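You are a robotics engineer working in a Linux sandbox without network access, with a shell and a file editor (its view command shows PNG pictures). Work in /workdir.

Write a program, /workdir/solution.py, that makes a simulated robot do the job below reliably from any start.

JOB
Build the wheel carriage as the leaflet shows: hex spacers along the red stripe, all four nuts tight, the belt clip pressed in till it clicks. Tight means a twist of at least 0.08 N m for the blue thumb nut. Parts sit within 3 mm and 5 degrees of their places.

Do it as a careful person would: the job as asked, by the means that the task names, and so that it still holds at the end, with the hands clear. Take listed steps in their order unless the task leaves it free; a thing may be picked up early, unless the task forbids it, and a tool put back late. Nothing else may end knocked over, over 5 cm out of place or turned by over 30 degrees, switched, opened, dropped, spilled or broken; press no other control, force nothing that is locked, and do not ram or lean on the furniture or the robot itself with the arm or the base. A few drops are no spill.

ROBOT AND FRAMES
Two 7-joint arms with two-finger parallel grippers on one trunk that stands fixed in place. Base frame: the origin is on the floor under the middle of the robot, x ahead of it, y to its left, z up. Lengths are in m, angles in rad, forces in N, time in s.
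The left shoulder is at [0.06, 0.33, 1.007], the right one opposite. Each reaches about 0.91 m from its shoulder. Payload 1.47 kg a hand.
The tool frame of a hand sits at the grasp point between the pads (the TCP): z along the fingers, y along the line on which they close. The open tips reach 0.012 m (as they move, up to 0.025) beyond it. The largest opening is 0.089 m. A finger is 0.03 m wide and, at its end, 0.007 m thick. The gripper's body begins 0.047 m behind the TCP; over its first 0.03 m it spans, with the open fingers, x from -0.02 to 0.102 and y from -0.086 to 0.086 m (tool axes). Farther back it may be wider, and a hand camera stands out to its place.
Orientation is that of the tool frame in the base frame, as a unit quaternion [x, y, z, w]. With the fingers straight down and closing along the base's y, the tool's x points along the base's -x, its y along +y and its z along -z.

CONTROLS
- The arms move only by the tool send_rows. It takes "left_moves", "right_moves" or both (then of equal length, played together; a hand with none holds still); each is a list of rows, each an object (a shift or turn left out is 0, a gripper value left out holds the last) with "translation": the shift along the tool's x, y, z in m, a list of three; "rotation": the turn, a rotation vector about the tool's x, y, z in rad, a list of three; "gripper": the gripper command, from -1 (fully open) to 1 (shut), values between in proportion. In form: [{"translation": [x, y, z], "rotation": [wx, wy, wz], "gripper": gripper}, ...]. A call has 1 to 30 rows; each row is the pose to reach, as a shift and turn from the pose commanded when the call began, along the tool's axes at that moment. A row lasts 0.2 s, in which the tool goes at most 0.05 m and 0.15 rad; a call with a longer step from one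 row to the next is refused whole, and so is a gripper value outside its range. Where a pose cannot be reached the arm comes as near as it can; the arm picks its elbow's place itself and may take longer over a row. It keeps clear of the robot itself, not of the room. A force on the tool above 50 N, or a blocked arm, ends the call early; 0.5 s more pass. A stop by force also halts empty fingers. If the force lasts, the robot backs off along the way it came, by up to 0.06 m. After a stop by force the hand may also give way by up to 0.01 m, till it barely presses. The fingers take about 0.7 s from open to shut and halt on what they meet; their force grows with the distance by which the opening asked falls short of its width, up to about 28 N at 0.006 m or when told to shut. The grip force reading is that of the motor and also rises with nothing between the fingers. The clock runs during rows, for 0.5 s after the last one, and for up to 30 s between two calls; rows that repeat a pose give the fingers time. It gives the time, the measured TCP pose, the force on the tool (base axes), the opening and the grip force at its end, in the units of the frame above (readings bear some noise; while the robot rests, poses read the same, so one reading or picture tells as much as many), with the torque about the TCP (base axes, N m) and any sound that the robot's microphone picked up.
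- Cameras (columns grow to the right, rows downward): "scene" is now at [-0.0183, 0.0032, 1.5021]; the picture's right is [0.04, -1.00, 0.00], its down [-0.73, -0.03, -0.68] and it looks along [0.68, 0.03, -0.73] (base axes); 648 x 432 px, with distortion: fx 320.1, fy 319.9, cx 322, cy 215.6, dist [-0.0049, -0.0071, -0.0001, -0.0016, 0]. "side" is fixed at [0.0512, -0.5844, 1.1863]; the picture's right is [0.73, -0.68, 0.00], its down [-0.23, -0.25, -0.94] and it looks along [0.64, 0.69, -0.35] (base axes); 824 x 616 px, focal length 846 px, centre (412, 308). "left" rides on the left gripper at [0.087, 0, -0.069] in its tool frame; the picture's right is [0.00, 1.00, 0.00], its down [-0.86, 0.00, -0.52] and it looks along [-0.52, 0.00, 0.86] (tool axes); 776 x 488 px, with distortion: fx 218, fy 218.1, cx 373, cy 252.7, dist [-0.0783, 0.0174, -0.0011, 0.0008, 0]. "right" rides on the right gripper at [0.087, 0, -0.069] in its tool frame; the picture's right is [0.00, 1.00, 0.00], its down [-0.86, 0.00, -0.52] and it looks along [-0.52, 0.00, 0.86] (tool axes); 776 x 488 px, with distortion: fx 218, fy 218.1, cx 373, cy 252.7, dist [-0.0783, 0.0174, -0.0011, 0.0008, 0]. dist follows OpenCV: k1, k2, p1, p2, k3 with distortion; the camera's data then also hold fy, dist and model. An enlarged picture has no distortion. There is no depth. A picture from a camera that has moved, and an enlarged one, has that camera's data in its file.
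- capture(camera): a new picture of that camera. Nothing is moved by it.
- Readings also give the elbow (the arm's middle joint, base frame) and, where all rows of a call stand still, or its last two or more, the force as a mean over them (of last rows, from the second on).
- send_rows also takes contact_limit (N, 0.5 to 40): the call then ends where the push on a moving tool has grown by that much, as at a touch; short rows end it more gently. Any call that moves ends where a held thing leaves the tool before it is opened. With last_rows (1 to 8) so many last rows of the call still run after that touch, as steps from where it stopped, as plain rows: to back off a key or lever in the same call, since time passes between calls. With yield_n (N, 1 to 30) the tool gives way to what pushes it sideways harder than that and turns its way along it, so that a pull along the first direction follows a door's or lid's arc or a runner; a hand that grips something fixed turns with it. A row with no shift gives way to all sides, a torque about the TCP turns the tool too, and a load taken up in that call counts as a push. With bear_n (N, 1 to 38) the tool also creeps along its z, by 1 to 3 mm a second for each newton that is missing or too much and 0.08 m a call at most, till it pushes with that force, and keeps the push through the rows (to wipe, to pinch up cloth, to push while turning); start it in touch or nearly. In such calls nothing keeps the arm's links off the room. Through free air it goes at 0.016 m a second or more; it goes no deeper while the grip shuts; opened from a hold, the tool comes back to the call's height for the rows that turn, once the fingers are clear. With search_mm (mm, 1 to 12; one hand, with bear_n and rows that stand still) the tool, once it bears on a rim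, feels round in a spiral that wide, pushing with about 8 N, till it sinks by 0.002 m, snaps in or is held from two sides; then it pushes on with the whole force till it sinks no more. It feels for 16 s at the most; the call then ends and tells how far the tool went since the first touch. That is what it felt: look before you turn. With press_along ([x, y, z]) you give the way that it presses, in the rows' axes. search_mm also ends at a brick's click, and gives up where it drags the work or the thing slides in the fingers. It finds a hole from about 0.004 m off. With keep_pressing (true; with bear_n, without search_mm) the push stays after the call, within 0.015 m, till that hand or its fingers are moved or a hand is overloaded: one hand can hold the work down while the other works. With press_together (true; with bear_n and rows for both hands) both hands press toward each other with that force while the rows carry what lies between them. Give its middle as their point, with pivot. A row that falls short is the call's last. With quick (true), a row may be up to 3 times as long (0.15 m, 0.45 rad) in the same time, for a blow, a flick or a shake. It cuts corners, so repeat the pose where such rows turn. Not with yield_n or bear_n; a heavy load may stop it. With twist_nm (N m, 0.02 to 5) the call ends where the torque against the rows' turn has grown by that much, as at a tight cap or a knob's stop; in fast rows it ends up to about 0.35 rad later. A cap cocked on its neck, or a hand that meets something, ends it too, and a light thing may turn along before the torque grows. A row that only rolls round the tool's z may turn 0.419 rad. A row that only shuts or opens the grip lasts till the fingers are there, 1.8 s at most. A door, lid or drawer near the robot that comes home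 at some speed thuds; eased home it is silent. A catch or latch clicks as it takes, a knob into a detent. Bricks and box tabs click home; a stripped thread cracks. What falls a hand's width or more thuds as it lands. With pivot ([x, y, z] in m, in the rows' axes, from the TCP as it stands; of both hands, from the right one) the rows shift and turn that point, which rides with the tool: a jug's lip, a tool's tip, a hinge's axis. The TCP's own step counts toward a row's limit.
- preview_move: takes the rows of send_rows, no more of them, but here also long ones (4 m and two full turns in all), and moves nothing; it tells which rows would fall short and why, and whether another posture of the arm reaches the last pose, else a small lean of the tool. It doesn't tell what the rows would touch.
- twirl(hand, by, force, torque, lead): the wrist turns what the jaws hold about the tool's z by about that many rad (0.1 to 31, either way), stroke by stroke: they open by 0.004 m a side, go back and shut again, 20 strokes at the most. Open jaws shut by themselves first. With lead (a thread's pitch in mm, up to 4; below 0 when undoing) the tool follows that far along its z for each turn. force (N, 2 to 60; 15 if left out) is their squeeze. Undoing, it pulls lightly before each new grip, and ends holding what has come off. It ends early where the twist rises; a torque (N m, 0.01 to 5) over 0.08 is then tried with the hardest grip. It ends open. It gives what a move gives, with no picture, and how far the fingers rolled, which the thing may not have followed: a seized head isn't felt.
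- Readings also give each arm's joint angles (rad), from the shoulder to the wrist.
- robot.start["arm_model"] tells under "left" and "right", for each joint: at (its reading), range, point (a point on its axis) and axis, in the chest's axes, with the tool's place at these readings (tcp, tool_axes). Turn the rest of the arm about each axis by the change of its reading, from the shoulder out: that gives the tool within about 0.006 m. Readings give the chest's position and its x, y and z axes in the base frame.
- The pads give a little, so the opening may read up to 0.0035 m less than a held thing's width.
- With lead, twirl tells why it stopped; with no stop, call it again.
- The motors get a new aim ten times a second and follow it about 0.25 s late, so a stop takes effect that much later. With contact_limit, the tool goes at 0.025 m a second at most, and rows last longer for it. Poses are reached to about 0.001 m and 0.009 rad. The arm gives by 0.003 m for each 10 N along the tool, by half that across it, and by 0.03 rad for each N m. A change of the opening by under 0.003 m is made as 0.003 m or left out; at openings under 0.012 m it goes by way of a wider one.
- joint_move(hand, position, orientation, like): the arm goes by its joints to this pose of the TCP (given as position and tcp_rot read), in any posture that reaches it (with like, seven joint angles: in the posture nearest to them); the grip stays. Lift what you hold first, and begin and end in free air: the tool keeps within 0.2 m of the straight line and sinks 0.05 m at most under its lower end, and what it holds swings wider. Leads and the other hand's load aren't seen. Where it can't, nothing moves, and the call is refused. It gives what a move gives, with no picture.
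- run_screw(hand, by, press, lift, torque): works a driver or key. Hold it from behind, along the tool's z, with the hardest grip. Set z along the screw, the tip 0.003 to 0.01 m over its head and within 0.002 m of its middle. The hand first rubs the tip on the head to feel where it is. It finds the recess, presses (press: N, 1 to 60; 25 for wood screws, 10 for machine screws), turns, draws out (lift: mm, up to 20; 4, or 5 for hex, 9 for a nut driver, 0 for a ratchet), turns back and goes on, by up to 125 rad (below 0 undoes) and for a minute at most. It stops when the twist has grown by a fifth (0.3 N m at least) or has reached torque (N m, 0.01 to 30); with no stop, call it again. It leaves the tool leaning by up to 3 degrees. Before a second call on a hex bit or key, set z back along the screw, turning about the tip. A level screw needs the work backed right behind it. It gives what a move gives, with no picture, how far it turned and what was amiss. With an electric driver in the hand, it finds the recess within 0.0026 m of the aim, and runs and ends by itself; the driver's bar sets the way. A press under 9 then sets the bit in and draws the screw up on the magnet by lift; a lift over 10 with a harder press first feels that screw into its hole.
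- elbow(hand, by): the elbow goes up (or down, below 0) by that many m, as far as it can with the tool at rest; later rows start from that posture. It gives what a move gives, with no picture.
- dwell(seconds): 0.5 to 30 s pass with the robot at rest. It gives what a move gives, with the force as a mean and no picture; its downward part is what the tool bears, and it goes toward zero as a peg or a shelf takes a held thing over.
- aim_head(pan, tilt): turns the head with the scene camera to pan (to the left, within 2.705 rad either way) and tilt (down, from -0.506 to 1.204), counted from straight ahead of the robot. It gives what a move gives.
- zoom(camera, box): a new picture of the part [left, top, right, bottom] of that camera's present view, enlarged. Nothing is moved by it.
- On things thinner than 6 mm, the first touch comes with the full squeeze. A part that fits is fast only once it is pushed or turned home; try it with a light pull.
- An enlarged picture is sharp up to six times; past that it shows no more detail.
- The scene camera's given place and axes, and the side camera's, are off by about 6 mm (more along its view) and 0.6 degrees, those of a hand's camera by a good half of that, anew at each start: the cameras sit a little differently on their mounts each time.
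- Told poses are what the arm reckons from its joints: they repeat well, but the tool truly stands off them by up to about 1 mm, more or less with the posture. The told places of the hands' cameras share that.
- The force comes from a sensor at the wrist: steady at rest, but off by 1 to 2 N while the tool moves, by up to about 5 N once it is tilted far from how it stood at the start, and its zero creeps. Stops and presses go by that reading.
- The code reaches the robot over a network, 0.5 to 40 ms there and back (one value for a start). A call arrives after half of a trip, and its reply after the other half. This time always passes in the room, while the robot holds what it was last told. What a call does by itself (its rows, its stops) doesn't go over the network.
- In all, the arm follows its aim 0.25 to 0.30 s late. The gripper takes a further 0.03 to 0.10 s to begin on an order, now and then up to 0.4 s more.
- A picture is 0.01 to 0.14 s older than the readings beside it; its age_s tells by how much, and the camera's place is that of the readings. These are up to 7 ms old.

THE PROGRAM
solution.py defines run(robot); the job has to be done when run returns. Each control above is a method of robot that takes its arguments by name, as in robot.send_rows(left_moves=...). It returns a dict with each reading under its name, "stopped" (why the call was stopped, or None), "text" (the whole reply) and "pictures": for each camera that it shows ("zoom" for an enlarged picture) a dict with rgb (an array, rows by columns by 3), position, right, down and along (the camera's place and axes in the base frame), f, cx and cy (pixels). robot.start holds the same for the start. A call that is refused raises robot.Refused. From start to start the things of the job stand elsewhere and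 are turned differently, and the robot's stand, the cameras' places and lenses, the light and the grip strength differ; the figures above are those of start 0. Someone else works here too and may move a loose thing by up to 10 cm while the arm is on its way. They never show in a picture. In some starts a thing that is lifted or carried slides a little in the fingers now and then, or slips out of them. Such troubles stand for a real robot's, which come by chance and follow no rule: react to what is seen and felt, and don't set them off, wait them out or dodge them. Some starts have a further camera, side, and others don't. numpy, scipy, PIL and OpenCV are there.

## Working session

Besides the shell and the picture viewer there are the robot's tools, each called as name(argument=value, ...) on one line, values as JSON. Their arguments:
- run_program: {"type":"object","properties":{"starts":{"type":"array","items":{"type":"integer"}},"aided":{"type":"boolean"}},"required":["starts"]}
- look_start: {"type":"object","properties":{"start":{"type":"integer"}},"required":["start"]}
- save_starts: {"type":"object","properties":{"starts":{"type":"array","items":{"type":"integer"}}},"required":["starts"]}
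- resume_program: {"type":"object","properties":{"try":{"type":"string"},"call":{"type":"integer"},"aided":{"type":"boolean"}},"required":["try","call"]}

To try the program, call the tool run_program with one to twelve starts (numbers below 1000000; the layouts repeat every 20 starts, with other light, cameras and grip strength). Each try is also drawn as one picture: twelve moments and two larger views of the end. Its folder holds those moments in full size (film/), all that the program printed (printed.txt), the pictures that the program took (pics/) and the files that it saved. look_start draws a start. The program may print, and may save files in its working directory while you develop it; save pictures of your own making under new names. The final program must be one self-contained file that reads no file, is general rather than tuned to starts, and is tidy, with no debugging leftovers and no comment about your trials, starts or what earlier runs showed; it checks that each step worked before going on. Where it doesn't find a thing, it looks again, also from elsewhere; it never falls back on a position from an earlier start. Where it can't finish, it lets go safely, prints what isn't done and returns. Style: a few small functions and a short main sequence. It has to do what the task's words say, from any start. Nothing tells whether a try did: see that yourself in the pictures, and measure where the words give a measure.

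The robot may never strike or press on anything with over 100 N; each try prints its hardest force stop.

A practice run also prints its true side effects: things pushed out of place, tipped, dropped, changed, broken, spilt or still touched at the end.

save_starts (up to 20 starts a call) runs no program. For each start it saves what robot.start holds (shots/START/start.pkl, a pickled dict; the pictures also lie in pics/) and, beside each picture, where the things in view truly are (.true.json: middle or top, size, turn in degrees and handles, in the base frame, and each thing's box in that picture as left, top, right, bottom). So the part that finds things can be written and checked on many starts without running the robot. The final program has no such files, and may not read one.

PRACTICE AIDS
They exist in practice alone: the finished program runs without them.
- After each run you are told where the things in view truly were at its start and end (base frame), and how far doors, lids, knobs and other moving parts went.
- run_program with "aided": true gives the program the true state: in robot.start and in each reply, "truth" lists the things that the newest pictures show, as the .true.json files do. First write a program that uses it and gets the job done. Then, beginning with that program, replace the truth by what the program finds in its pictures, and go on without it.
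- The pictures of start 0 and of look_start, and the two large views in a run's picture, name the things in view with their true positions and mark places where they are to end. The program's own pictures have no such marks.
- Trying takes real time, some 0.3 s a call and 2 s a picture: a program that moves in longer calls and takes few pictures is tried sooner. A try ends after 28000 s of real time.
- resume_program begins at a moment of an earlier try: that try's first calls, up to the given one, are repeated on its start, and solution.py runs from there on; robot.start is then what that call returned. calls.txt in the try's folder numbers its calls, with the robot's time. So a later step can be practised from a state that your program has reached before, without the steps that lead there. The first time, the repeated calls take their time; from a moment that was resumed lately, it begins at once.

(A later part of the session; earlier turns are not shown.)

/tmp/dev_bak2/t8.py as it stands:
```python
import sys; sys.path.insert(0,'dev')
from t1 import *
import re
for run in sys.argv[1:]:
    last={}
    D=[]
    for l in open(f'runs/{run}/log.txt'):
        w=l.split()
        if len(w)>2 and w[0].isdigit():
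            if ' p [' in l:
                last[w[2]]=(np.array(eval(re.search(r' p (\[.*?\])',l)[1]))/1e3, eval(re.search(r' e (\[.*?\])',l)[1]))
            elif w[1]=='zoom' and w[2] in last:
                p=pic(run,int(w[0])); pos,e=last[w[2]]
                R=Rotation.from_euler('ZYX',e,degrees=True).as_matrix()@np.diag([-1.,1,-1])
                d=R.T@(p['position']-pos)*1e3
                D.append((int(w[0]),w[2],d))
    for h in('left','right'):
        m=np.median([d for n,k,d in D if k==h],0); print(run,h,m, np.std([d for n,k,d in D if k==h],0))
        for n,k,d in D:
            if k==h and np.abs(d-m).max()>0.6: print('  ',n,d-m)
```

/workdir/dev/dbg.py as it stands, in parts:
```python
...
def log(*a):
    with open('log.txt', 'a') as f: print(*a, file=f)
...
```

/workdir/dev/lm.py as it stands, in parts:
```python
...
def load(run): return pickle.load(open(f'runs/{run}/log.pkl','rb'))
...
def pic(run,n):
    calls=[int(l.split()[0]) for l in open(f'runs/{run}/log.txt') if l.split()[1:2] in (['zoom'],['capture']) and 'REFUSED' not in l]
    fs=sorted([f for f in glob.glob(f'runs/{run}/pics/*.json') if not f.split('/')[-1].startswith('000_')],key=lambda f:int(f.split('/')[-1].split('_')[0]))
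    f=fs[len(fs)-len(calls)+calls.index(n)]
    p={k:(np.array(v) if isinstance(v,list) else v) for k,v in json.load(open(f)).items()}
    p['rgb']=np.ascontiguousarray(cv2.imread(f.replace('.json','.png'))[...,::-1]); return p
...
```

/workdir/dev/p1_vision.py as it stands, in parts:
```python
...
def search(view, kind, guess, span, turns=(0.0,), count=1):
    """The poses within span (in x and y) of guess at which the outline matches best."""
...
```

```bash
cd /workdir; ls runs; cat dev/t8.py dev/t10.py dev/lm.py; cat dev/e9.py | head -80
```

```text
002_start0
003_start0
004_start0
005_start0
005_start10
005_start5
006_start1
006_start11
006_start12
006_start2
006_start3
006_start4
006_start6
006_start7
006_start8
006_start9
007_start1
008_start1
008_start4
009_start4
009_start9
010_start1
011_start1
011_start2
012_start1
013_start1
014_start1
015_start1
016_start1
017_start0
018_start1
019_start3
019_start4
019_start5
019_start6
020_start10
020_start7
020_start8
020_start9
import sys,time; sys.path.insert(0,'dev')
from lm import *
from p1_vision import *
np.set_printoptions(precision=2,suppress=True,linewidth=200)
def lastS(run):
    return eval([l for l in open(f'runs/{run}/log.txt') if l.startswith('STATE')][-1][6:])
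def view(run,n,h):
    m,f,_=lastS(run)[2][h]; return View(pic(run,n),np.array(m)),f
def draw(v,sh,p,size=200):
    c=np.r_[p[:2]-0.025,p[2]+0.007]; big=v.plan(c-[.02,.02,0],(180,180),0.0005); m=stands_out(big)[40:140,40:140]
    im=v.plan(c,(size,size),0.05/size)
    for piece in RESTS.get(sh,[]):
        cast=(v.on_level(v.project(place(piece,p)),c[2])-c)[:,1::-1]/(0.05/size)
        cv2.polylines(im,[cv2.convexHull(np.int32(cast*8))],True,(255,0,255),1,cv2.LINE_AA,3)
    mm_=cv2.resize(np.uint8(m)*255,(size,size),interpolation=0)
    cv2.putText(im,str(sh),(2,12),0,0.4,(255,255,0),1)
    return np.hstack([im,np.dstack([mm_]*3)])
def test(cases,span=0.015):
  ims=[]
  for run,n,kind,xy in cases:
    v,f=view(run,n,int(xy[1]<0)); t=time.time()
    rests=[k for k in RESTS if k.startswith(kind)]
    q,sh,p=match(v,rests,np.r_[xy,f,0],span); t=time.time()-t
    res=[match(v,[k],p,0.005) for k in rests]
    e=fit(v,kind,search(v,kind,np.r_[p[:3],0],0.008,turns_of(kind))[0],[0,1,3] if kind in('hex','clip') else [0,1])[1]
    print(run,n,'f',int(v.f),[(r[1][len(kind):],round(r[0],2)) for r in res],'edge %.2f'%e,'%.1fs'%t, colour(v,place(ring(4,8,24),p)))
    q,sh,p=max(res,key=lambda r:r[0]); ims.append(draw(v,sh,p))
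  put(ims,4)
if __name__=='__main__':
  test((('020_start10',218,'nut',(.751,-.053)),('020_start10',220,'nut',(.751,-.053)),('020_start10',224,'nut',(.703,-.029)),('020_start9',197,'nut',(.693,-.091)),('020_start9',125,'nut',(.681,-.084)),('020_start9',139,'nut',(.693,-.091)),('020_start10',218,'clip',(.730,-.05)),('020_start7',217,'clip',(.748,-.05)),('020_start7',187,'clip',(.776,-.172)),('020_start7',185,'clip',(.776,-.172)),('019_start3',268,'round',(.627,.129)),('019_start3',115,'round',(.625,.187)),('019_start6',92,'hex',(.76,.071)),('020_start7',128,'nut',(.685,-.086)),('020_start7',132,'nut',(.685,-.086)),('020_start7',127,'nut',(.685,-.086))))
import sys; sys.path.insert(0,'dev')
from t8 import *
import p1_vision as V
# nut: upright against upside-down outline
o=V.outline
def o2(kind,eye):
    if kind=='nut upside down': return np.vstack([ring(5.75,12,40),ring(3.25,12,20),ring(8,8.5,30)])
    return o(kind,eye)
V.outline=o2
for run,ns,xy in (('020_start9',(139,141,148,155),(.693,-.091)),('020_start8',(139,141,148,155),(.657,-.131)),('020_start9',(125,127),(.6725,-.0887)),('020_start7',(125,127),(.686,-.0865)),('020_start10',(123,125),(.679,-.084))):
  for n in ns:
    v,f=view(run,n,1)
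    print(run,n,[round(fit(v,k,search(v,k,np.r_[xy,f,0],0.008)[0],[0,1])[1],2) for k in('nut','nut upside down')])
# tilted / flat plate
for run,ns,xy in (('020_start9',(187,190,192),(.773,.116)),('020_start8',(186,),(.778,.114)),('020_start10',(211,),(.774,.111)),('020_start7',(213,223,225),(.777,.114))):
  for n in ns:
    try: v,f=view(run,n,0)
    except Exception as e: print(run,n,e); continue
    p,q=fit(v,'plate',search(v,'plate',np.r_[xy,f+PLATE_STAND,0],0.03,turns_of('plate'))[0],[0,1,2,3]); print(run,n,int(v.f),p*[1e3,1e3,1e3,57.3],round(q,2))
# tipping geometry: tool frame (x, h), finger corners rounded r=3
def tipping(rest,t1,shift,t2=-1.05):
    pts=np.vstack(FALLEN[rest])*1e3; u1=np.array([-np.sin(t1),np.cos(t1)]); f1=np.array([-np.cos(t1),-np.sin(t1)])
    low=lambda u:min(np.array([s*12,3])@u-3 for s in(1,-1))
    origin=(low(u1)-0.0)*u1+shift*f1     # the part's origin on the mat; shift ahead of the finger's middle
    P=origin+pts[:,:1]*f1+pts[:,2:]*u1
    c=origin+FALLEN[rest][0][:,2].mean()*1e3*u1
    u2=np.array([-np.sin(t2),np.cos(t2)])
    print('%-20s t1 %.2f shift %d centre in tool'%(rest,t1,shift),c,'gap %.1f'%((P@u2).min()-low(u2)),'residual %.0f'%(90-np.degrees(t1-t2)))
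for r,t,s in (('round on its side',.1,9),('hex on its side',.1,9),('wheel on its side',.26,8),('wheel on its side',.26,10),('nut on its side',.26,5),('nut on its side',.26,7),('nut upside down',.2,7),('nut upside down',.17,8),('clip on its side',.4,1),('clip on its side',.4,3),('clip on its end',.4,5),('clip upside down',.3,6)): tipping(r,t,s)
import sys,pickle,cv2,numpy as np
def grid(ims,cols):
    h=max(i.shape[0] for i in ims); w=max(i.shape[1] for i in ims)
    rows=(len(ims)+cols-1)//cols
    out=np.zeros((rows*h,cols*w,3),np.uint8)
    for k,i in enumerate(ims):
        r,c=divmod(k,cols); out[r*h:r*h+i.shape[0],c*w:c*w+i.shape[1]]=i
    return out
def put(ims,cols,name='dev/m.png'): cv2.imwrite(name,grid(ims,cols)[...,::-1])
def load(run): return pickle.load(open(f'runs/{run}/log.pkl','rb'))
import json,glob
def pic(run,n):
    calls=[int(l.split()[0]) for l in open(f'runs/{run}/log.txt') if l.split()[1:2] in (['zoom'],['capture']) and 'REFUSED' not in l]
    fs=sorted([f for f in glob.glob(f'runs/{run}/pics/*.json') if not f.split('/')[-1].startswith('000_')],key=lambda f:int(f.split('/')[-1].split('_')[0]))
    f=fs[len(fs)-len(calls)+calls.index(n)]
    p={k:(np.array(v) if isinstance(v,list) else v) for k,v in json.load(open(f)).items()}
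    p['rgb']=np.ascontiguousarray(cv2.imread(f.replace('.json','.png'))[...,::-1]); return p
def show(run,ns,cols=2,scale=1.0):
    ims=[]
    for n in ns:
        im=cv2.resize(pic(run,n)['rgb'],None,fx=scale,fy=scale,interpolation=cv2.INTER_AREA); cv2.putText(im,str(n),(5,20),0,0.6,(255,255,0),2); ims.append(im)
    put(ims,cols)
if __name__=='__main__': show(sys.argv[1],list(map(int,sys.argv[4:])),int(sys.argv[2]),float(sys.argv[3]))
def run(robot):
    robot, b = restore(robot, S)
    try:
        def truth(h, tag):
            h.look(h.position - 0.025 * UP, 2)
            log('TRUTH', tag, 'yaw %.1f' % np.degrees(heading(h.axes)), [(t['name'][-10:], t['centre'], t['yaw'], t['tilt'], t['foot_top_z']) for t in robot.truth if any(k in t['name'] for k in ('nut', 'plate', 'clip')) and abs(t['centre'][1]) < 0.08])
        R, L = b.right, b.left
        R.roll(4.6, 2 * MM)
        R.grip(24 * MM)
        R.move(b.base[:3] + [0, -0.14, 0.12]) if not b.rise(R) else 0
        L.roll(-4.6)
        axes = attitude(b.base[3] + np.pi / 2, 0.65)
        point = b.on(np.array([0, -0.044, 0]), 0.029)[:3] - 0.021 * axes[:, 2]
        R.move(point - 0.04 * axes[:, 2], axes, 0.08)
        R.move(point, axes, step=0.01, contact_limit=3)
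        R.grip(0)
        truth(R, 'held')
        yaw = b.base[3] - np.pi / 2
        L.move(b.on(POSTS[0], CLEAR + TIP)[:3], attitude(yaw), 22 * MM)
        v = close_up(L, 'nut', b.on(POSTS[0], 0.0455))
        nut = locate(v, 'nut', b.on(POSTS[0], 0.0455), 8 * MM); fit(v, 'nut', nut, [0, 1, 2])
        L.move(np.r_[nut[:2], b.base[2] + 0.0475 + TIP], step=0.01, contact_limit=3)
        L.roll(-1.2)
        for i in range(14):
            before = heading(L.axes)
            if L.roll(3.65, 2 * MM, 0, twist_nm=0.12): break
            L.roll(-3.65, -2 * MM, 22 * MM)
        turned = (before - heading(L.axes)) % (2 * np.pi)
        log('turned', turned)
        truth(L, 'stop')
        L.roll(-turned, 0, 22 * MM)
        v = close_up(L, 'nut', b.on(POSTS[0], 0.042)); fit(v, 'nut', search(v, 'nut', b.on(POSTS[0], 0.042), 8 * MM)[0], [0, 1, 2])
        L.grip(0)
        for limit in (0.12, 0.16, 0.2, 0.25, 0.3, 0.5):
            L.roll(0.45, step=0.1, twist_nm=limit)
            log('   text', robot.last['text'][robot.last['text'].find('head pan') + 30:].replace('\n', ' ; ')[:300])
            truth(L, limit)
        L.grip(24 * MM); b.rise(L); R.grip(0.08)
        R.move(R.position - 0.05 * R.axes[:, 2])
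        for h in (L, R):
            h.move(b.base[:3] + [0, 0.17 * h.side, 0.15], attitude(-h.side * np.pi / 2))
            h.roll(h.side * 4.6)
        b.active = L
        log('== clip'); state(b)
        h = fetch(b, 'clip')
        log('hold', h.hold)
        h.carry(b.on(np.zeros(3), CLEAR))
        plate = see(h, 'plate', b.on(np.zeros(3), 0.037), 15 * MM, 0.3)
        held = h.held_pose(); pose = see(h, 'clip', held, 3 * MM, 0.25); log('drift', mm(pose - held)); h.take_hold(pose)
        h.carry(plate + [0, 0, 0.013, 0])
        h.carry(plate + [0, 0, 0.003, 0], step=0.002, contact_limit=4)
        log('clip at', mm(h.held_pose() - plate)); truth(h, 'set')
        h.grip(0.034); b.rise(h)
        h.move(plate[:3] + (0.035 + TIP) * UP, attitude(plate[3]), 0)
        h.look(plate[:3] + 0.015 * UP, 5)
        for limit in (4, 12, 20, 28, 38):
            h.move(plate[:3] + (TIP - 0.01) * UP, step=0.005, contact_limit=limit)
            log('   text', robot.last['text'][robot.last['text'].find('head pan') + 30:].replace('\n', ' ; ')[:400], mm(h.position - plate[:3] - TIP * UP))
            if 'click' in robot.last['text']: break
        b.rise(h); truth(h, 'end')
        v = h.look(plate[:3] + 0.015 * UP, 6); fit(v, 'clip', search(v, 'clip', plate + [0, 0, 0.004, 0], 5 * MM)[0], [0, 1, 2, 3])
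    except Exception:
        log(_tb.format_exc()); print(_tb.format_exc()[-600:])
```

```bash
cd /workdir; cut -c1-260 runs/018_start1/log.txt | sed -n '1,400p' | awk 'NR<22 || NR>38' | cut -c1-330 | head -120
```

```text
1 capture left 
2 capture right 
3 dwell right 0 {'seconds': 0.5} p [634.7, 14.6, 821.1] e [-1.1, 0.2, 0.1] F [0.6, 0.0, 0.1] T [0.01, 0.05, 0.02] w 15.8 28.4 el [0.31, -0.24, 1.15] t 428.1 real 14  
4 send_rows right 13  p [634.2, 15.8, 820.5] e [95.4, -0.1, -0.2] F [0.8, 2.0, 2.1] T [0.13, 0.02, 0.0] w 15.8 27.6 el [0.26, -0.17, 1.16] t 431.3 real 59  
5 send_rows right 1  p [634.1, 14.6, 818.9] e [95.4, -0.1, -0.1] F [0.3, -0.1, 0.1] T [0.01, 0.03, 0.01] w 24.1 0.1 el [0.26, -0.17, 1.16] t 432.3 real 63  
6 send_rows right 7  p [634.9, 14.8, 848.4] e [95.4, -0.1, -0.1] F [0.4, -0.1, 0.0] T [0.01, 0.05, 0.01] w 24.1 0.2 el [0.26, -0.17, 1.16] t 434.2 real 65  
7 send_rows right 10  p [613.7, -157.4, 868.1] e [95.4, -0.1, -0.1] F [0.2, 0.1, 0.2] T [-0.02, 0.02, 0.01] w 24.1 0.0 el [0.22, -0.23, 1.24] t 436.8 real 67  
8 send_rows left 13  p [561.1, 230.9, 965.1] e [-90.6, 0.3, -0.0] F [-0.4, -0.6, -0.8] T [0.1, -0.08, 0.02] w 88.8 0.1 el [0.15, 0.32, 1.29] t 440.0 real 70  
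9 send_rows right 11  p [611.6, -98.3, 826.0] e [88.3, -37.5, 0.1] F [0.4, 0.0, 0.2] T [-0.02, 0.03, 0.04] w 79.9 0.0 el [0.25, -0.27, 1.23] t 442.8 real 73  
10 send_rows right 10 {'contact_limit': 3} p [612.4, -74.3, 794.5] e [88.3, -37.0, 0.1] F [0.2, 0.0, 0.3] T [-0.03, 0.01, 0.03] w 79.9 0.0 el [0.26, -0.26, 1.21] t 445.7 real 76  
11 send_rows right 1  p [612.4, -74.4, 793.8] e [88.3, -36.9, 0.1] F [0.4, 0.1, 0.2] T [-0.06, 0.03, 0.05] w 58.1 27.6 el [0.26, -0.26, 1.21] t 447.3 real 82  
12 zoom right 
TRUTH held yaw 88.4 [('base plate', [0.614, -0.015, 0.774], -92.0, 0, [0.748, 0.8]), (' top plate', [0.614, -0.015, 0.79], -91.0, 0, [0.785, 0.795]), (' thumb nut', [0.635, 0.017, 0.8], 5.0, 0, [0.794, 0.806])]
13 send_rows left 14  p [634.7, 13.6, 849.0] e [-91.5, -0.2, 0.0] F [-0.5, -0.4, -0.8] T [0.06, -0.08, 0.01] w 21.5 0.0 el [0.28, 0.24, 1.18] t 450.7 real 89  
14 zoom left 
    fit nut [634.43, 16.97, 793.82, -1.52] share 0.73
    fit nut [634.43, 17.01, 793.86, -1.52] share 0.74
15 send_rows left 8 {'contact_limit': 3} p [634.6, 17.1, 820.5] e [-91.5, -0.2, 0.0] F [-0.7, -0.6, -0.6] T [0.09, -0.12, 0.01] w 21.5 0.0 el [0.29, 0.24, 1.18] t 453.2 real 95  
16 send_rows left 4  p [634.5, 16.7, 821.0] e [-22.8, -0.1, 0.0] F [-0.6, -0.3, -1.1] T [0.05, -0.11, 0.01] w 21.5 0.1 el [0.25, 0.17, 1.17] t 454.9 real 103  
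17 send_rows left 11 {'twist_nm': 0.12} p [635.1, 16.7, 820.6] e [127.7, 0.5, 0.0] F [0.6, -0.9, 2.4] T [0.09, -0.08, 0.03] w 14.9 27.9 el [0.29, 0.24, 1.17] t 458.7 real 139  
18 send_rows left 11  p [634.9, 17.1, 820.3] e [-22.5, -0.2, -0.2] F [-0.3, -0.7, -0.9] T [0.11, -0.07, 0.01] w 22.1 0.0 el [0.25, 0.17, 1.17] t 461.6 real 164  
turned 0.27629336325123743
36 zoom left 
TRUTH stop yaw -38.4 [('base plate', [0.614, -0.015, 0.774], -90.0, 0, [0.748, 0.8]), (' top plate', [0.614, -0.015, 0.79], -91.0, 0, [0.785, 0.795]), (' thumb nut', [0.634, 0.017, 0.796], -86.0, 0, [0.79, 0.802])]
37 send_rows left 3  p [634.7, 16.9, 820.4] e [-22.0, -0.1, 0.0] F [-0.3, -0.4, -1.1] T [0.06, -0.06, 0.01] w 22.1 0.1 el [0.25, 0.17, 1.17] t 514.7 real 640  
38 zoom left 
    fit nut [632.94, 17.49, 789.95, -1.52] share 0.78
39 send_rows left 1  p [634.6, 16.7, 820.3] e [-22.1, -0.1, 0.1] F [-0.1, -0.5, -0.8] T [0.08, -0.07, 0.03] w 15.2 27.8 el [0.25, 0.17, 1.17] t 515.7 real 652  
40 send_rows left 6 {'twist_nm': 0.12} p [634.7, 16.7, 820.3] e [-27.4, -0.1, 0.1] F [-1.2, -0.3, -0.8] T [0.1, -0.06, -0.05] w 14.9 28.4 el [0.25, 0.17, 1.17] t 516.9 real 665 stopped in row 4 (left hand): the torque grew by the amount asked; the comm 
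   text ] ; stopped in row 4 (left hand): the torque grew by the amount asked; the commanded pose is now the measured one
41 zoom left 
TRUTH 0.12 yaw -27.4 [('base plate', [0.614, -0.015, 0.774], -90.0, 0, [0.748, 0.8]), (' top plate', [0.614, -0.014, 0.79], -91.0, 0, [0.785, 0.795]), (' thumb nut', [0.634, 0.017, 0.796], -93.0, 0, [0.79, 0.802])]
42 send_rows left 6 {'twist_nm': 0.16} p [635.2, 16.4, 820.4] e [-31.1, -0.1, 0.1] F [-0.1, -0.6, -0.8] T [0.12, -0.07, 0.03] w 15.2 27.6 el [0.25, 0.17, 1.17] t 518.1 real 678 stopped in row 4 (left hand): the torque grew by the amount asked; the comm 
   text ] ; stopped in row 4 (left hand): the torque grew by the amount asked; the commanded pose is now the measured one
43 zoom left 
TRUTH 0.16 yaw -31.1 [('base plate', [0.613, -0.014, 0.774], -92.0, 0, [0.748, 0.8]), (' top plate', [0.613, -0.014, 0.79], -91.0, 0, [0.785, 0.795]), (' thumb nut', [0.635, 0.017, 0.796], -95.0, 0, [0.79, 0.802])]
44 send_rows left 6 {'twist_nm': 0.2} p [635.3, 16.5, 820.4] e [-32.8, -0.1, 0.1] F [-0.3, -0.7, -0.9] T [0.15, -0.09, 0.03] w 15.2 27.9 el [0.25, 0.17, 1.17] t 519.3 real 690 stopped in row 3 (left hand): the torque grew by the amount asked; the comm 
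   text ] ; stopped in row 3 (left hand): the torque grew by the amount asked; the commanded pose is now the measured one
45 zoom left 
TRUTH 0.2 yaw -32.8 [('base plate', [0.613, -0.014, 0.774], -93.0, 0, [0.748, 0.8]), (' top plate', [0.613, -0.014, 0.79], -92.0, 0, [0.785, 0.795]), (' thumb nut', [0.635, 0.017, 0.796], -96.0, 0, [0.79, 0.802])]
46 send_rows left 6 {'twist_nm': 0.25} p [635.1, 16.6, 820.3] e [-58.3, 0.1, 0.1] F [-0.4, -0.7, -1.0] T [0.11, -0.09, 0.07] w 15.8 28.2 el [0.26, 0.18, 1.17] t 521.5 real 709  
   text ]
47 zoom left 
TRUTH 0.25 yaw -58.3 [('base plate', [0.614, -0.014, 0.774], -93.0, 0, [0.748, 0.8]), (' top plate', [0.614, -0.014, 0.79], -92.0, 0, [0.785, 0.795]), (' thumb nut', [0.635, 0.017, 0.796], -96.0, 0, [0.79, 0.802])]
48 send_rows left 6 {'twist_nm': 0.3} p [635.3, 16.5, 820.2] e [-84.3, -0.0, 0.2] F [-0.3, -1.1, -1.0] T [0.15, -0.03, 0.2] w 15.5 27.6 el [0.26, 0.19, 1.17] t 523.3 real 725  
   text ]
49 zoom left 
TRUTH 0.3 yaw -84.3 [('base plate', [0.614, -0.014, 0.774], -93.0, 0, [0.748, 0.8]), (' top plate', [0.614, -0.014, 0.79], -92.0, 0, [0.785, 0.795]), (' thumb nut', [0.635, 0.017, 0.796], -96.0, 0, [0.79, 0.802])]
50 send_rows left 6 {'twist_nm': 0.5} p [634.9, 16.2, 820.2] e [-110.0, 0.0, 0.2] F [-0.7, -0.7, -0.9] T [0.11, -0.08, 0.02] w 15.5 27.8 el [0.27, 0.2, 1.18] t 525.0 real 742  
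   text ]
51 zoom left 
TRUTH 0.5 yaw -110.0 [('base plate', [0.614, -0.014, 0.774], -93.0, 0, [0.748, 0.8]), (' top plate', [0.614, -0.014, 0.79], -92.0, 0, [0.785, 0.795]), (' thumb nut', [0.635, 0.017, 0.796], -96.0, 0, [0.79, 0.802])]
52 send_rows left 1  p [635.0, 16.2, 820.2] e [-110.0, 0.1, 0.2] F [-0.5, -1.0, -0.9] T [0.15, -0.08, 0.01] w 24.4 0.0 el [0.27, 0.2, 1.18] t 526.0 real 753  
53 send_rows left 7  p [635.3, 16.2, 847.2] e [-110.0, 0.1, 0.2] F [-0.6, -1.0, -0.7] T [0.15, -0.1, 0.0] w 24.4 0.1 el [0.26, 0.2, 1.18] t 528.0 real 770  
54 send_rows right 1  p [611.9, -73.4, 793.8] e [87.8, -37.0, 0.1] F [0.4, 0.1, 0.2] T [-0.04, 0.03, 0.04] w 79.9 0.0 el [0.26, -0.26, 1.21] t 529.1 real 776  
55 send_rows right 5  p [610.3, -103.5, 833.4] e [87.8, -37.0, 0.1] F [0.4, 0.1, 0.0] T [-0.03, 0.03, 0.04] w 79.9 0.1 el [0.24, -0.27, 1.24] t 530.7 real 778  
56 send_rows left 9  p [614.2, 153.7, 898.0] e [-90.2, -0.1, 0.1] F [-0.2, -0.7, -1.0] T [0.11, -0.05, 0.01] w 24.4 0.1 el [0.22, 0.25, 1.25] t 533.1 real 780  
57 send_rows left 13  p [614.2, 152.7, 898.4] e [6.3, 0.0, -0.3] F [-0.3, -0.7, -0.5] T [0.12, -0.05, 0.01] w 24.4 0.1 el [0.24, 0.32, 1.25] t 536.2 real 783  
58 send_rows right 11  p [614.6, -187.4, 898.4] e [90.2, -0.2, 0.2] F [0.3, 0.1, 0.0] T [-0.04, 0.04, 0.02] w 79.9 0.2 el [0.21, -0.25, 1.25] t 539.0 real 785  
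59 send_rows right 13  p [614.6, -187.5, 898.4] e [-6.1, -0.1, -0.2] F [0.3, 0.1, -0.5] T [-0.04, 0.03, 0.01] w 79.9 0.2 el [0.22, -0.31, 1.26] t 542.2 real 788  
== clip
STATE [[0.7008362457156181, -0.01906877458095546, 0.7450000000000002], [0.6141253607237575, -0.01736973940311246, 0.7483210788910079, -0.026444877963880068], [([-0.0007209005102091482, -0.003289475619730008, 0.0009327968910000605, 8.61038903410958e-05, 0.00135
60 send_rows left 8  p [560.5, 230.8, 965.4] e [5.8, 0.2, 0.0] F [-0.2, -0.8, -0.6] T [0.14, -0.05, 0.0] w 88.8 0.1 el [0.15, 0.33, 1.29] t 544.4 real 790  
61 send_rows right 7  p [641.0, -179.5, 965.3] e [-0.1, -14.9, 0.1] F [0.5, -0.1, -0.2] T [0.0, 0.05, 0.02] w 88.8 0.1 el [0.19, -0.31, 1.28] t 546.3 real 792  
62 zoom right 
63 zoom right 
    fit clip [776.04, -192.19, 748.0, -1.59] share 0.89
64 send_rows right 11  p [776.8, -192.2, 847.2] e [-1.6, -4.6, -0.2] F [0.5, -0.1, -0.1] T [-0.01, 0.06, 0.02] w 34.0 0.1 el [0.34, -0.29, 1.1] t 550.0 real 797  
65 zoom right 
    fit clip [775.8, -191.84, 748.0, -1.65] share 0.91
66 zoom right 
67 send_rows right 4  p [776.7, -192.2, 847.4] e [-1.6, -4.6, -0.2] F [0.4, -0.1, 0.0] T [-0.01, 0.05, 0.02] w 34.0 0.1 el [0.34, -0.29, 1.1] t 551.6 real 799  
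68 send_rows right 4  p [777.0, -191.8, 842.7] e [-1.7, -4.6, 0.3] F [0.4, 0.0, 0.0] T [-0.02, 0.05, 0.02] w 34.0 0.1 el [0.34, -0.29, 1.09] t 552.9 real 800  
69 send_rows right 28 {'contact_limit': 3} p [777.0, -191.8, 782.2] e [-1.7, -4.6, 0.4] F [0.6, 0.0, 0.0] T [-0.03, 0.08, 0.02] w 34.0 0.1 el [0.35, -0.29, 1.08] t 559.1 real 805  
70 zoom right 
    fit clip [775.68, -191.82, 748.0, -1.72] share 0.75
71 send_rows right 1  p [777.1, -191.7, 782.3] e [-1.6, -4.6, -0.1] F [0.4, 0.1, 0.2] T [-0.02, 0.03, 0.02] w 24.1 27.9 el [0.35, -0.29, 1.08] t 560.2 real 814  
72 zoom right 
    fit clip [775.32, -191.99, 748.0, -2.16] share 0.45
73 send_rows right 12  p [777.3, -191.9, 847.4] e [-1.6, -4.6, -0.1] F [0.4, 0.1, -0.3] T [-0.03, 0.05, 0.02] w 24.1 28.0 el [0.34, -0.29, 1.09] t 563.4 real 825  
hold (array([ 0.0045, -0.0003,  0.034 ]), array([[-0.9968, -0.0097, -0.08  ],
       [-0.0097,  1.    , -0.0009],
       [ 0.08  , -0.0001, -0.9968]]))
74 send_rows right 13  p [616.2, -16.9, 859.0] e [-1.3, -4.2, -0.1] F [0.5, 0.0, -0.1] T [-0.01, 0.06, 0.02] w 24.1 28.0 el [0.26, -0.25, 1.21] t 566.5 real 830  
75 zoom right 
    fit plate [613.86, -13.97, 785.03, -2.03] share 0.69
76 zoom right 
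    fit clip [614.13, -16.85, 824.71, -1.22] share 0.61
drift [-0.08, 0.36, 0.0, 0.6]
77 send_rows right 5  p [616.4, -13.7, 831.9] e [-1.7, -4.2, -0.1] F [0.3, -0.1, 0.0] T [0.0, 0.04, 0.01] w 24.1 27.9 el [0.27, -0.24, 1.2] t 569.0 real 835  
78 send_rows right 11 {'contact_limit': 4} p [616.3, -13.2, 827.6] e [-2.2, -4.2, -0.0] F [0.5, -0.1, -0.1] T [-0.01, 0.07, 0.02] w 24.1 28.6 el [0.27, -0.24, 1.2] t 571.0 real 850 stopped in row 7 (right hand): the force on the tool changed by as much as  
clip at [0.37, 0.87, 8.28, -0.11]
79 zoom right 
TRUTH set yaw -2.2 [('base plate', [0.614, -0.014, 0.774], -93.0, 0, [0.748, 0.8]), (' top plate', [0.614, -0.014, 0.79], -92.0, 0, [0.785, 0.795]), (' thumb nut', [0.635, 0.017, 0.796], -96.0, 0, [0.79, 0.802]), (' belt clip', [0.614, -0.013, 0.802], -92.0, 1
80 send_rows right 1  p [616.3, -13.2, 827.6] e [-2.2, -4.2, -0.1] F [0.5, -0.1, -0.1] T [-0.01, 0.06, 0.02] w 34.3 0.0 el [0.27, -0.24, 1.2] t 572.0 real 858  
81 send_rows right 6  p [615.7, -14.0, 847.9] e [-2.2, -4.2, -0.0] F [0.5, 0.0, -0.1] T [-0.02, 0.07, 0.02] w 34.3 0.0 el [0.26, -0.25, 1.21] t 573.7 real 859  
82 send_rows right 4  p [613.7, -13.6, 845.0] e [-2.2, -0.2, 0.2] F [0.4, 0.0, 0.0] T [-0.02, 0.06, 0.01] w 0.0 21.1 el [0.27, -0.25, 1.2] t 575.1 real 861  
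83 zoom right 
84 send_rows right 18 {'contact_limit': 4} p [614.0, -13.5, 833.1] e [-2.2, -0.2, 0.2] F [0.3, 0.0, 0.7] T [-0.04, 0.07, 0.02] w 0.0 21.9 el [0.28, -0.25, 1.19] t 577.2 real 873 stopped in row 8 (right hand): the force on the tool changed by as much as  
   text ] ; stopped in row 8 (right hand): the force on the tool changed by as much as was asked; the commanded pose now lies on the row's line, as far along as the tool got [0.14, 0.47, 23.07]
85 send_rows right 14 {'contact_limit': 12} p [614.3, -13.2, 833.1] e [-2.2, -0.2, 0.2] F [0.3, -0.1, 0.6] T [-0.03, 0.07, 0.02] w 0.0 20.9 el [0.28, -0.25, 1.19] t 578.9 real 899 stopped in row 6 (right hand): the force on the tool changed by as much as  
   text ] ; stopped in row 6 (right hand): the force on the tool changed by as much as was asked; the commanded pose now lies on the row's line, as far along as the tool got [0.44, 0.77, 23.07]
86 send_rows right 14 {'contact_limit': 20} p [614.5, -13.6, 833.0] e [-2.2, -0.3, 0.4] F [-0.4, -0.5, 2.8] T [-0.03, 0.09, 0.02] w 0.0 22.2 el [0.28, -0.24, 1.19] t 580.8 real 928 stopped in row 7 (right hand): the force on the tool changed by as much as  
   text ] ; stopped in row 7 (right hand): the force on the tool changed by as much as was asked; the commanded pose now lies on the row's line, as far along as the tool got [0.64, 0.37, 22.97]
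87 send_rows right 14 {'contact_limit': 28} p [614.4, -13.8, 831.8] e [-2.3, -0.3, 0.1] F [-0.3, -0.4, 2.8] T [-0.05, 0.07, 0.02] w 0.0 21.9 el [0.28, -0.24, 1.19] t 583.0 real 959 stopped in row 9 (right hand): the force on the tool changed by as much as  {'h
   text ] ; heard: snap ; stopped in row 9 (right hand): the force on the tool changed by as much as was asked; the commanded pose now lies on the row's line, as far along as the tool got [0.54, 0.17, 21.77]
88 send_rows right 14 {'contact_limit': 38} p [614.7, -13.5, 831.8] e [-2.3, -0.2, 0.1] F [-1.6, -1.0, 3.9] T [-0.05, 0.13, 0.01] w 0.0 22.5 el [0.28, -0.25, 1.19] t 585.5 real 993 stopped in row 10 (right hand): the force on the tool changed by as much as 
   text ] ; stopped in row 10 (right hand): the force on the tool changed by as much as was asked; the commanded pose now lies on the row's line, as far along as the tool got [0.84, 0.47, 21.77]
89 send_rows right 6  p [613.4, -13.9, 847.5] e [-2.2, -0.3, 0.1] F [0.3, 0.0, -0.2] T [-0.01, 0.04, 0.02] w 0.0 21.3 el [0.27, -0.25, 1.2] t 587.3 real 1004  
90 zoom right 
TRUTH end yaw -2.2 [('base plate', [0.614, -0.014, 0.774], -93.0, 0, [0.748, 0.8]), (' top plate', [0.614, -0.014, 0.79], -93.0, 0, [0.785, 0.795]), (' thumb nut', [0.636, 0.017, 0.796], -96.0, 0, [0.79, 0.802]), (' belt clip', [0.614, -0.014, 0.799], -93.0, 0
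91 zoom right 
    fit clip [614.95, -14.36, 789.37, -2.98] share 0.71
```

```bash
cd /workdir; python3 - <<'E'
import sys,glob,re,pickle; sys.path.insert(0,'dev')
from lm import *
for f in sorted(glob.glob('runs/0[012]*/log.txt')):
    g=[float(m.group(2)) for l in open(f) for m in [re.search(r' w ([\d.]+) ([\d.]+) el',l)] if m and 8<float(m.group(1))<70 and float(m.group(2))>8]
    if g: print(f[5:16],round(np.median(g),1),end='; ')
print()
for s in range(20):
    try: d=pickle.load(open(f'shots/{s}/start.pkl','rb')); print(s,d['chest position'],d['left_position'][2],d['right_position'][2],end=' | ')
    except Exception as e: print(e)
print()
import json
p=pic('020_start10',218); print({k:v for k,v in p.items() if k!='rgb'})
print([l[:200] for l in open('runs/020_start10/log.txt') if l.startswith('217 ')])
print(json.load(open('runs/020_start10/pics/000_right.json')))
E
grep -n "zoom" runs/019_start4/log.txt | sed -n '1,3p;9,12p' | cut -c1-60; python3 dev/lm.py 019_start4 2 0.9 $(grep " zoom " runs/019_start4/log.txt | awk '{print $1}' | sed -n '1p;10p;22p;60p')
```

```text
010_start1/ 27.8; 011_start1/ 27.8; 011_start2/ 27.8; 013_start1/ 27.8; 014_start1/ 28.1; 015_start1/ 27.9; 016_start1/ 28.0; 018_start1/ 27.9; 019_start3/ 27.9; 019_start4/ 27.9; 019_start5/ 27.9; 019_start6/ 28.0; 020_start10 28.0; 020_start7/ 27.9; 020_start8/ 28.0; 020_start9/ 28.0; 
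0 [0.0001, -0.0, 1.0069] 1.0058 1.0924 | 1 [-0.0002, 0.0001, 1.0069] 1.0234 1.0916 | 2 [0.0002, -0.0002, 1.007] 1.0171 1.0001 | 3 [0.0002, 0.0, 1.0069] 1.0332 1.0166 | 4 [0.0, 0.0001, 1.007] 1.0681 0.9951 | 5 [0.0002, 0.0, 1.0073] 1.0187 1.0926 | 6 [0.0, -0.0, 1.0071] 1.0453 1.0844 | 7 [0.0001, 0.0001, 1.0069] 1.0916 1.0758 | 8 [0.0001, -0.0002, 1.007] 1.0504 1.0438 | 9 [-0.0, -0.0001, 1.007] 1.0025 1.0134 | 10 [-0.0, -0.0, 1.0069] 1.0914 1.0823 | 11 [-0.0, 0.0, 1.0071] 1.0115 1.0152 | 12 [0.0001, 0.0001, 1.0069] 1.0622 1.0256 | 13 [0.0, 0.0, 1.0071] 1.0422 1.0582 | 14 [0.0001, 0.0001, 1.007] 1.0102 1.0374 | 15 [-0.0001, 0.0001, 1.0069] 1.048 1.0277 | 16 [0.0001, -0.0, 1.007] 1.0289 1.0126 | 17 [-0.0001, -0.0001, 1.0071] 1.0382 0.993 | 18 [0.0001, -0.0002, 1.0069] 1.0858 1.0933 | 19 [-0.0001, 0.0002, 1.0069] 1.012 1.022 | 
{'position': array([ 0.6804, -0.0363,  0.8932]), 'right': array([-0.0722,  0.9973,  0.0093]), 'down': array([0.6784, 0.0423, 0.7335]), 'along': array([ 0.7311,  0.0593, -0.6797]), 'f': 1021.5, 'cx': 579.2, 'cy': 663.5, 'age_s': 0.04}
["217 send_rows right 8  p [783.2, -28.1, 850.4] e [4.0, -16.0, 0.6] F [1.0, 0.6, 0.4] T [-0.1, 0.18, -0.02] w 88.4 0.1 el [0.33, -0.21, 1.03] t 304.6 real 389  {'right hand out of reach, approached as "]
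{'position': [0.2767, -0.1437, 1.1519], 'right': [0.0012, 1.0, -0.0006], 'down': [0.8557, -0.0007, 0.5175], 'along': [0.5175, -0.0011, -0.8557], 'f': 218.0, 'cx': 373.0, 'cy': 252.7, 'fy': 218.1, 'dist': [-0.0783, 0.0174, -0.0011, 0.0008, 0], 'model': 'radial', 'age_s': 0.026}
9:8 zoom right 
11:10 zoom right 
13:12 zoom right 
25:24 zoom right 
28:27 zoom left 
30:29 zoom left 
32:31 zoom left 
```

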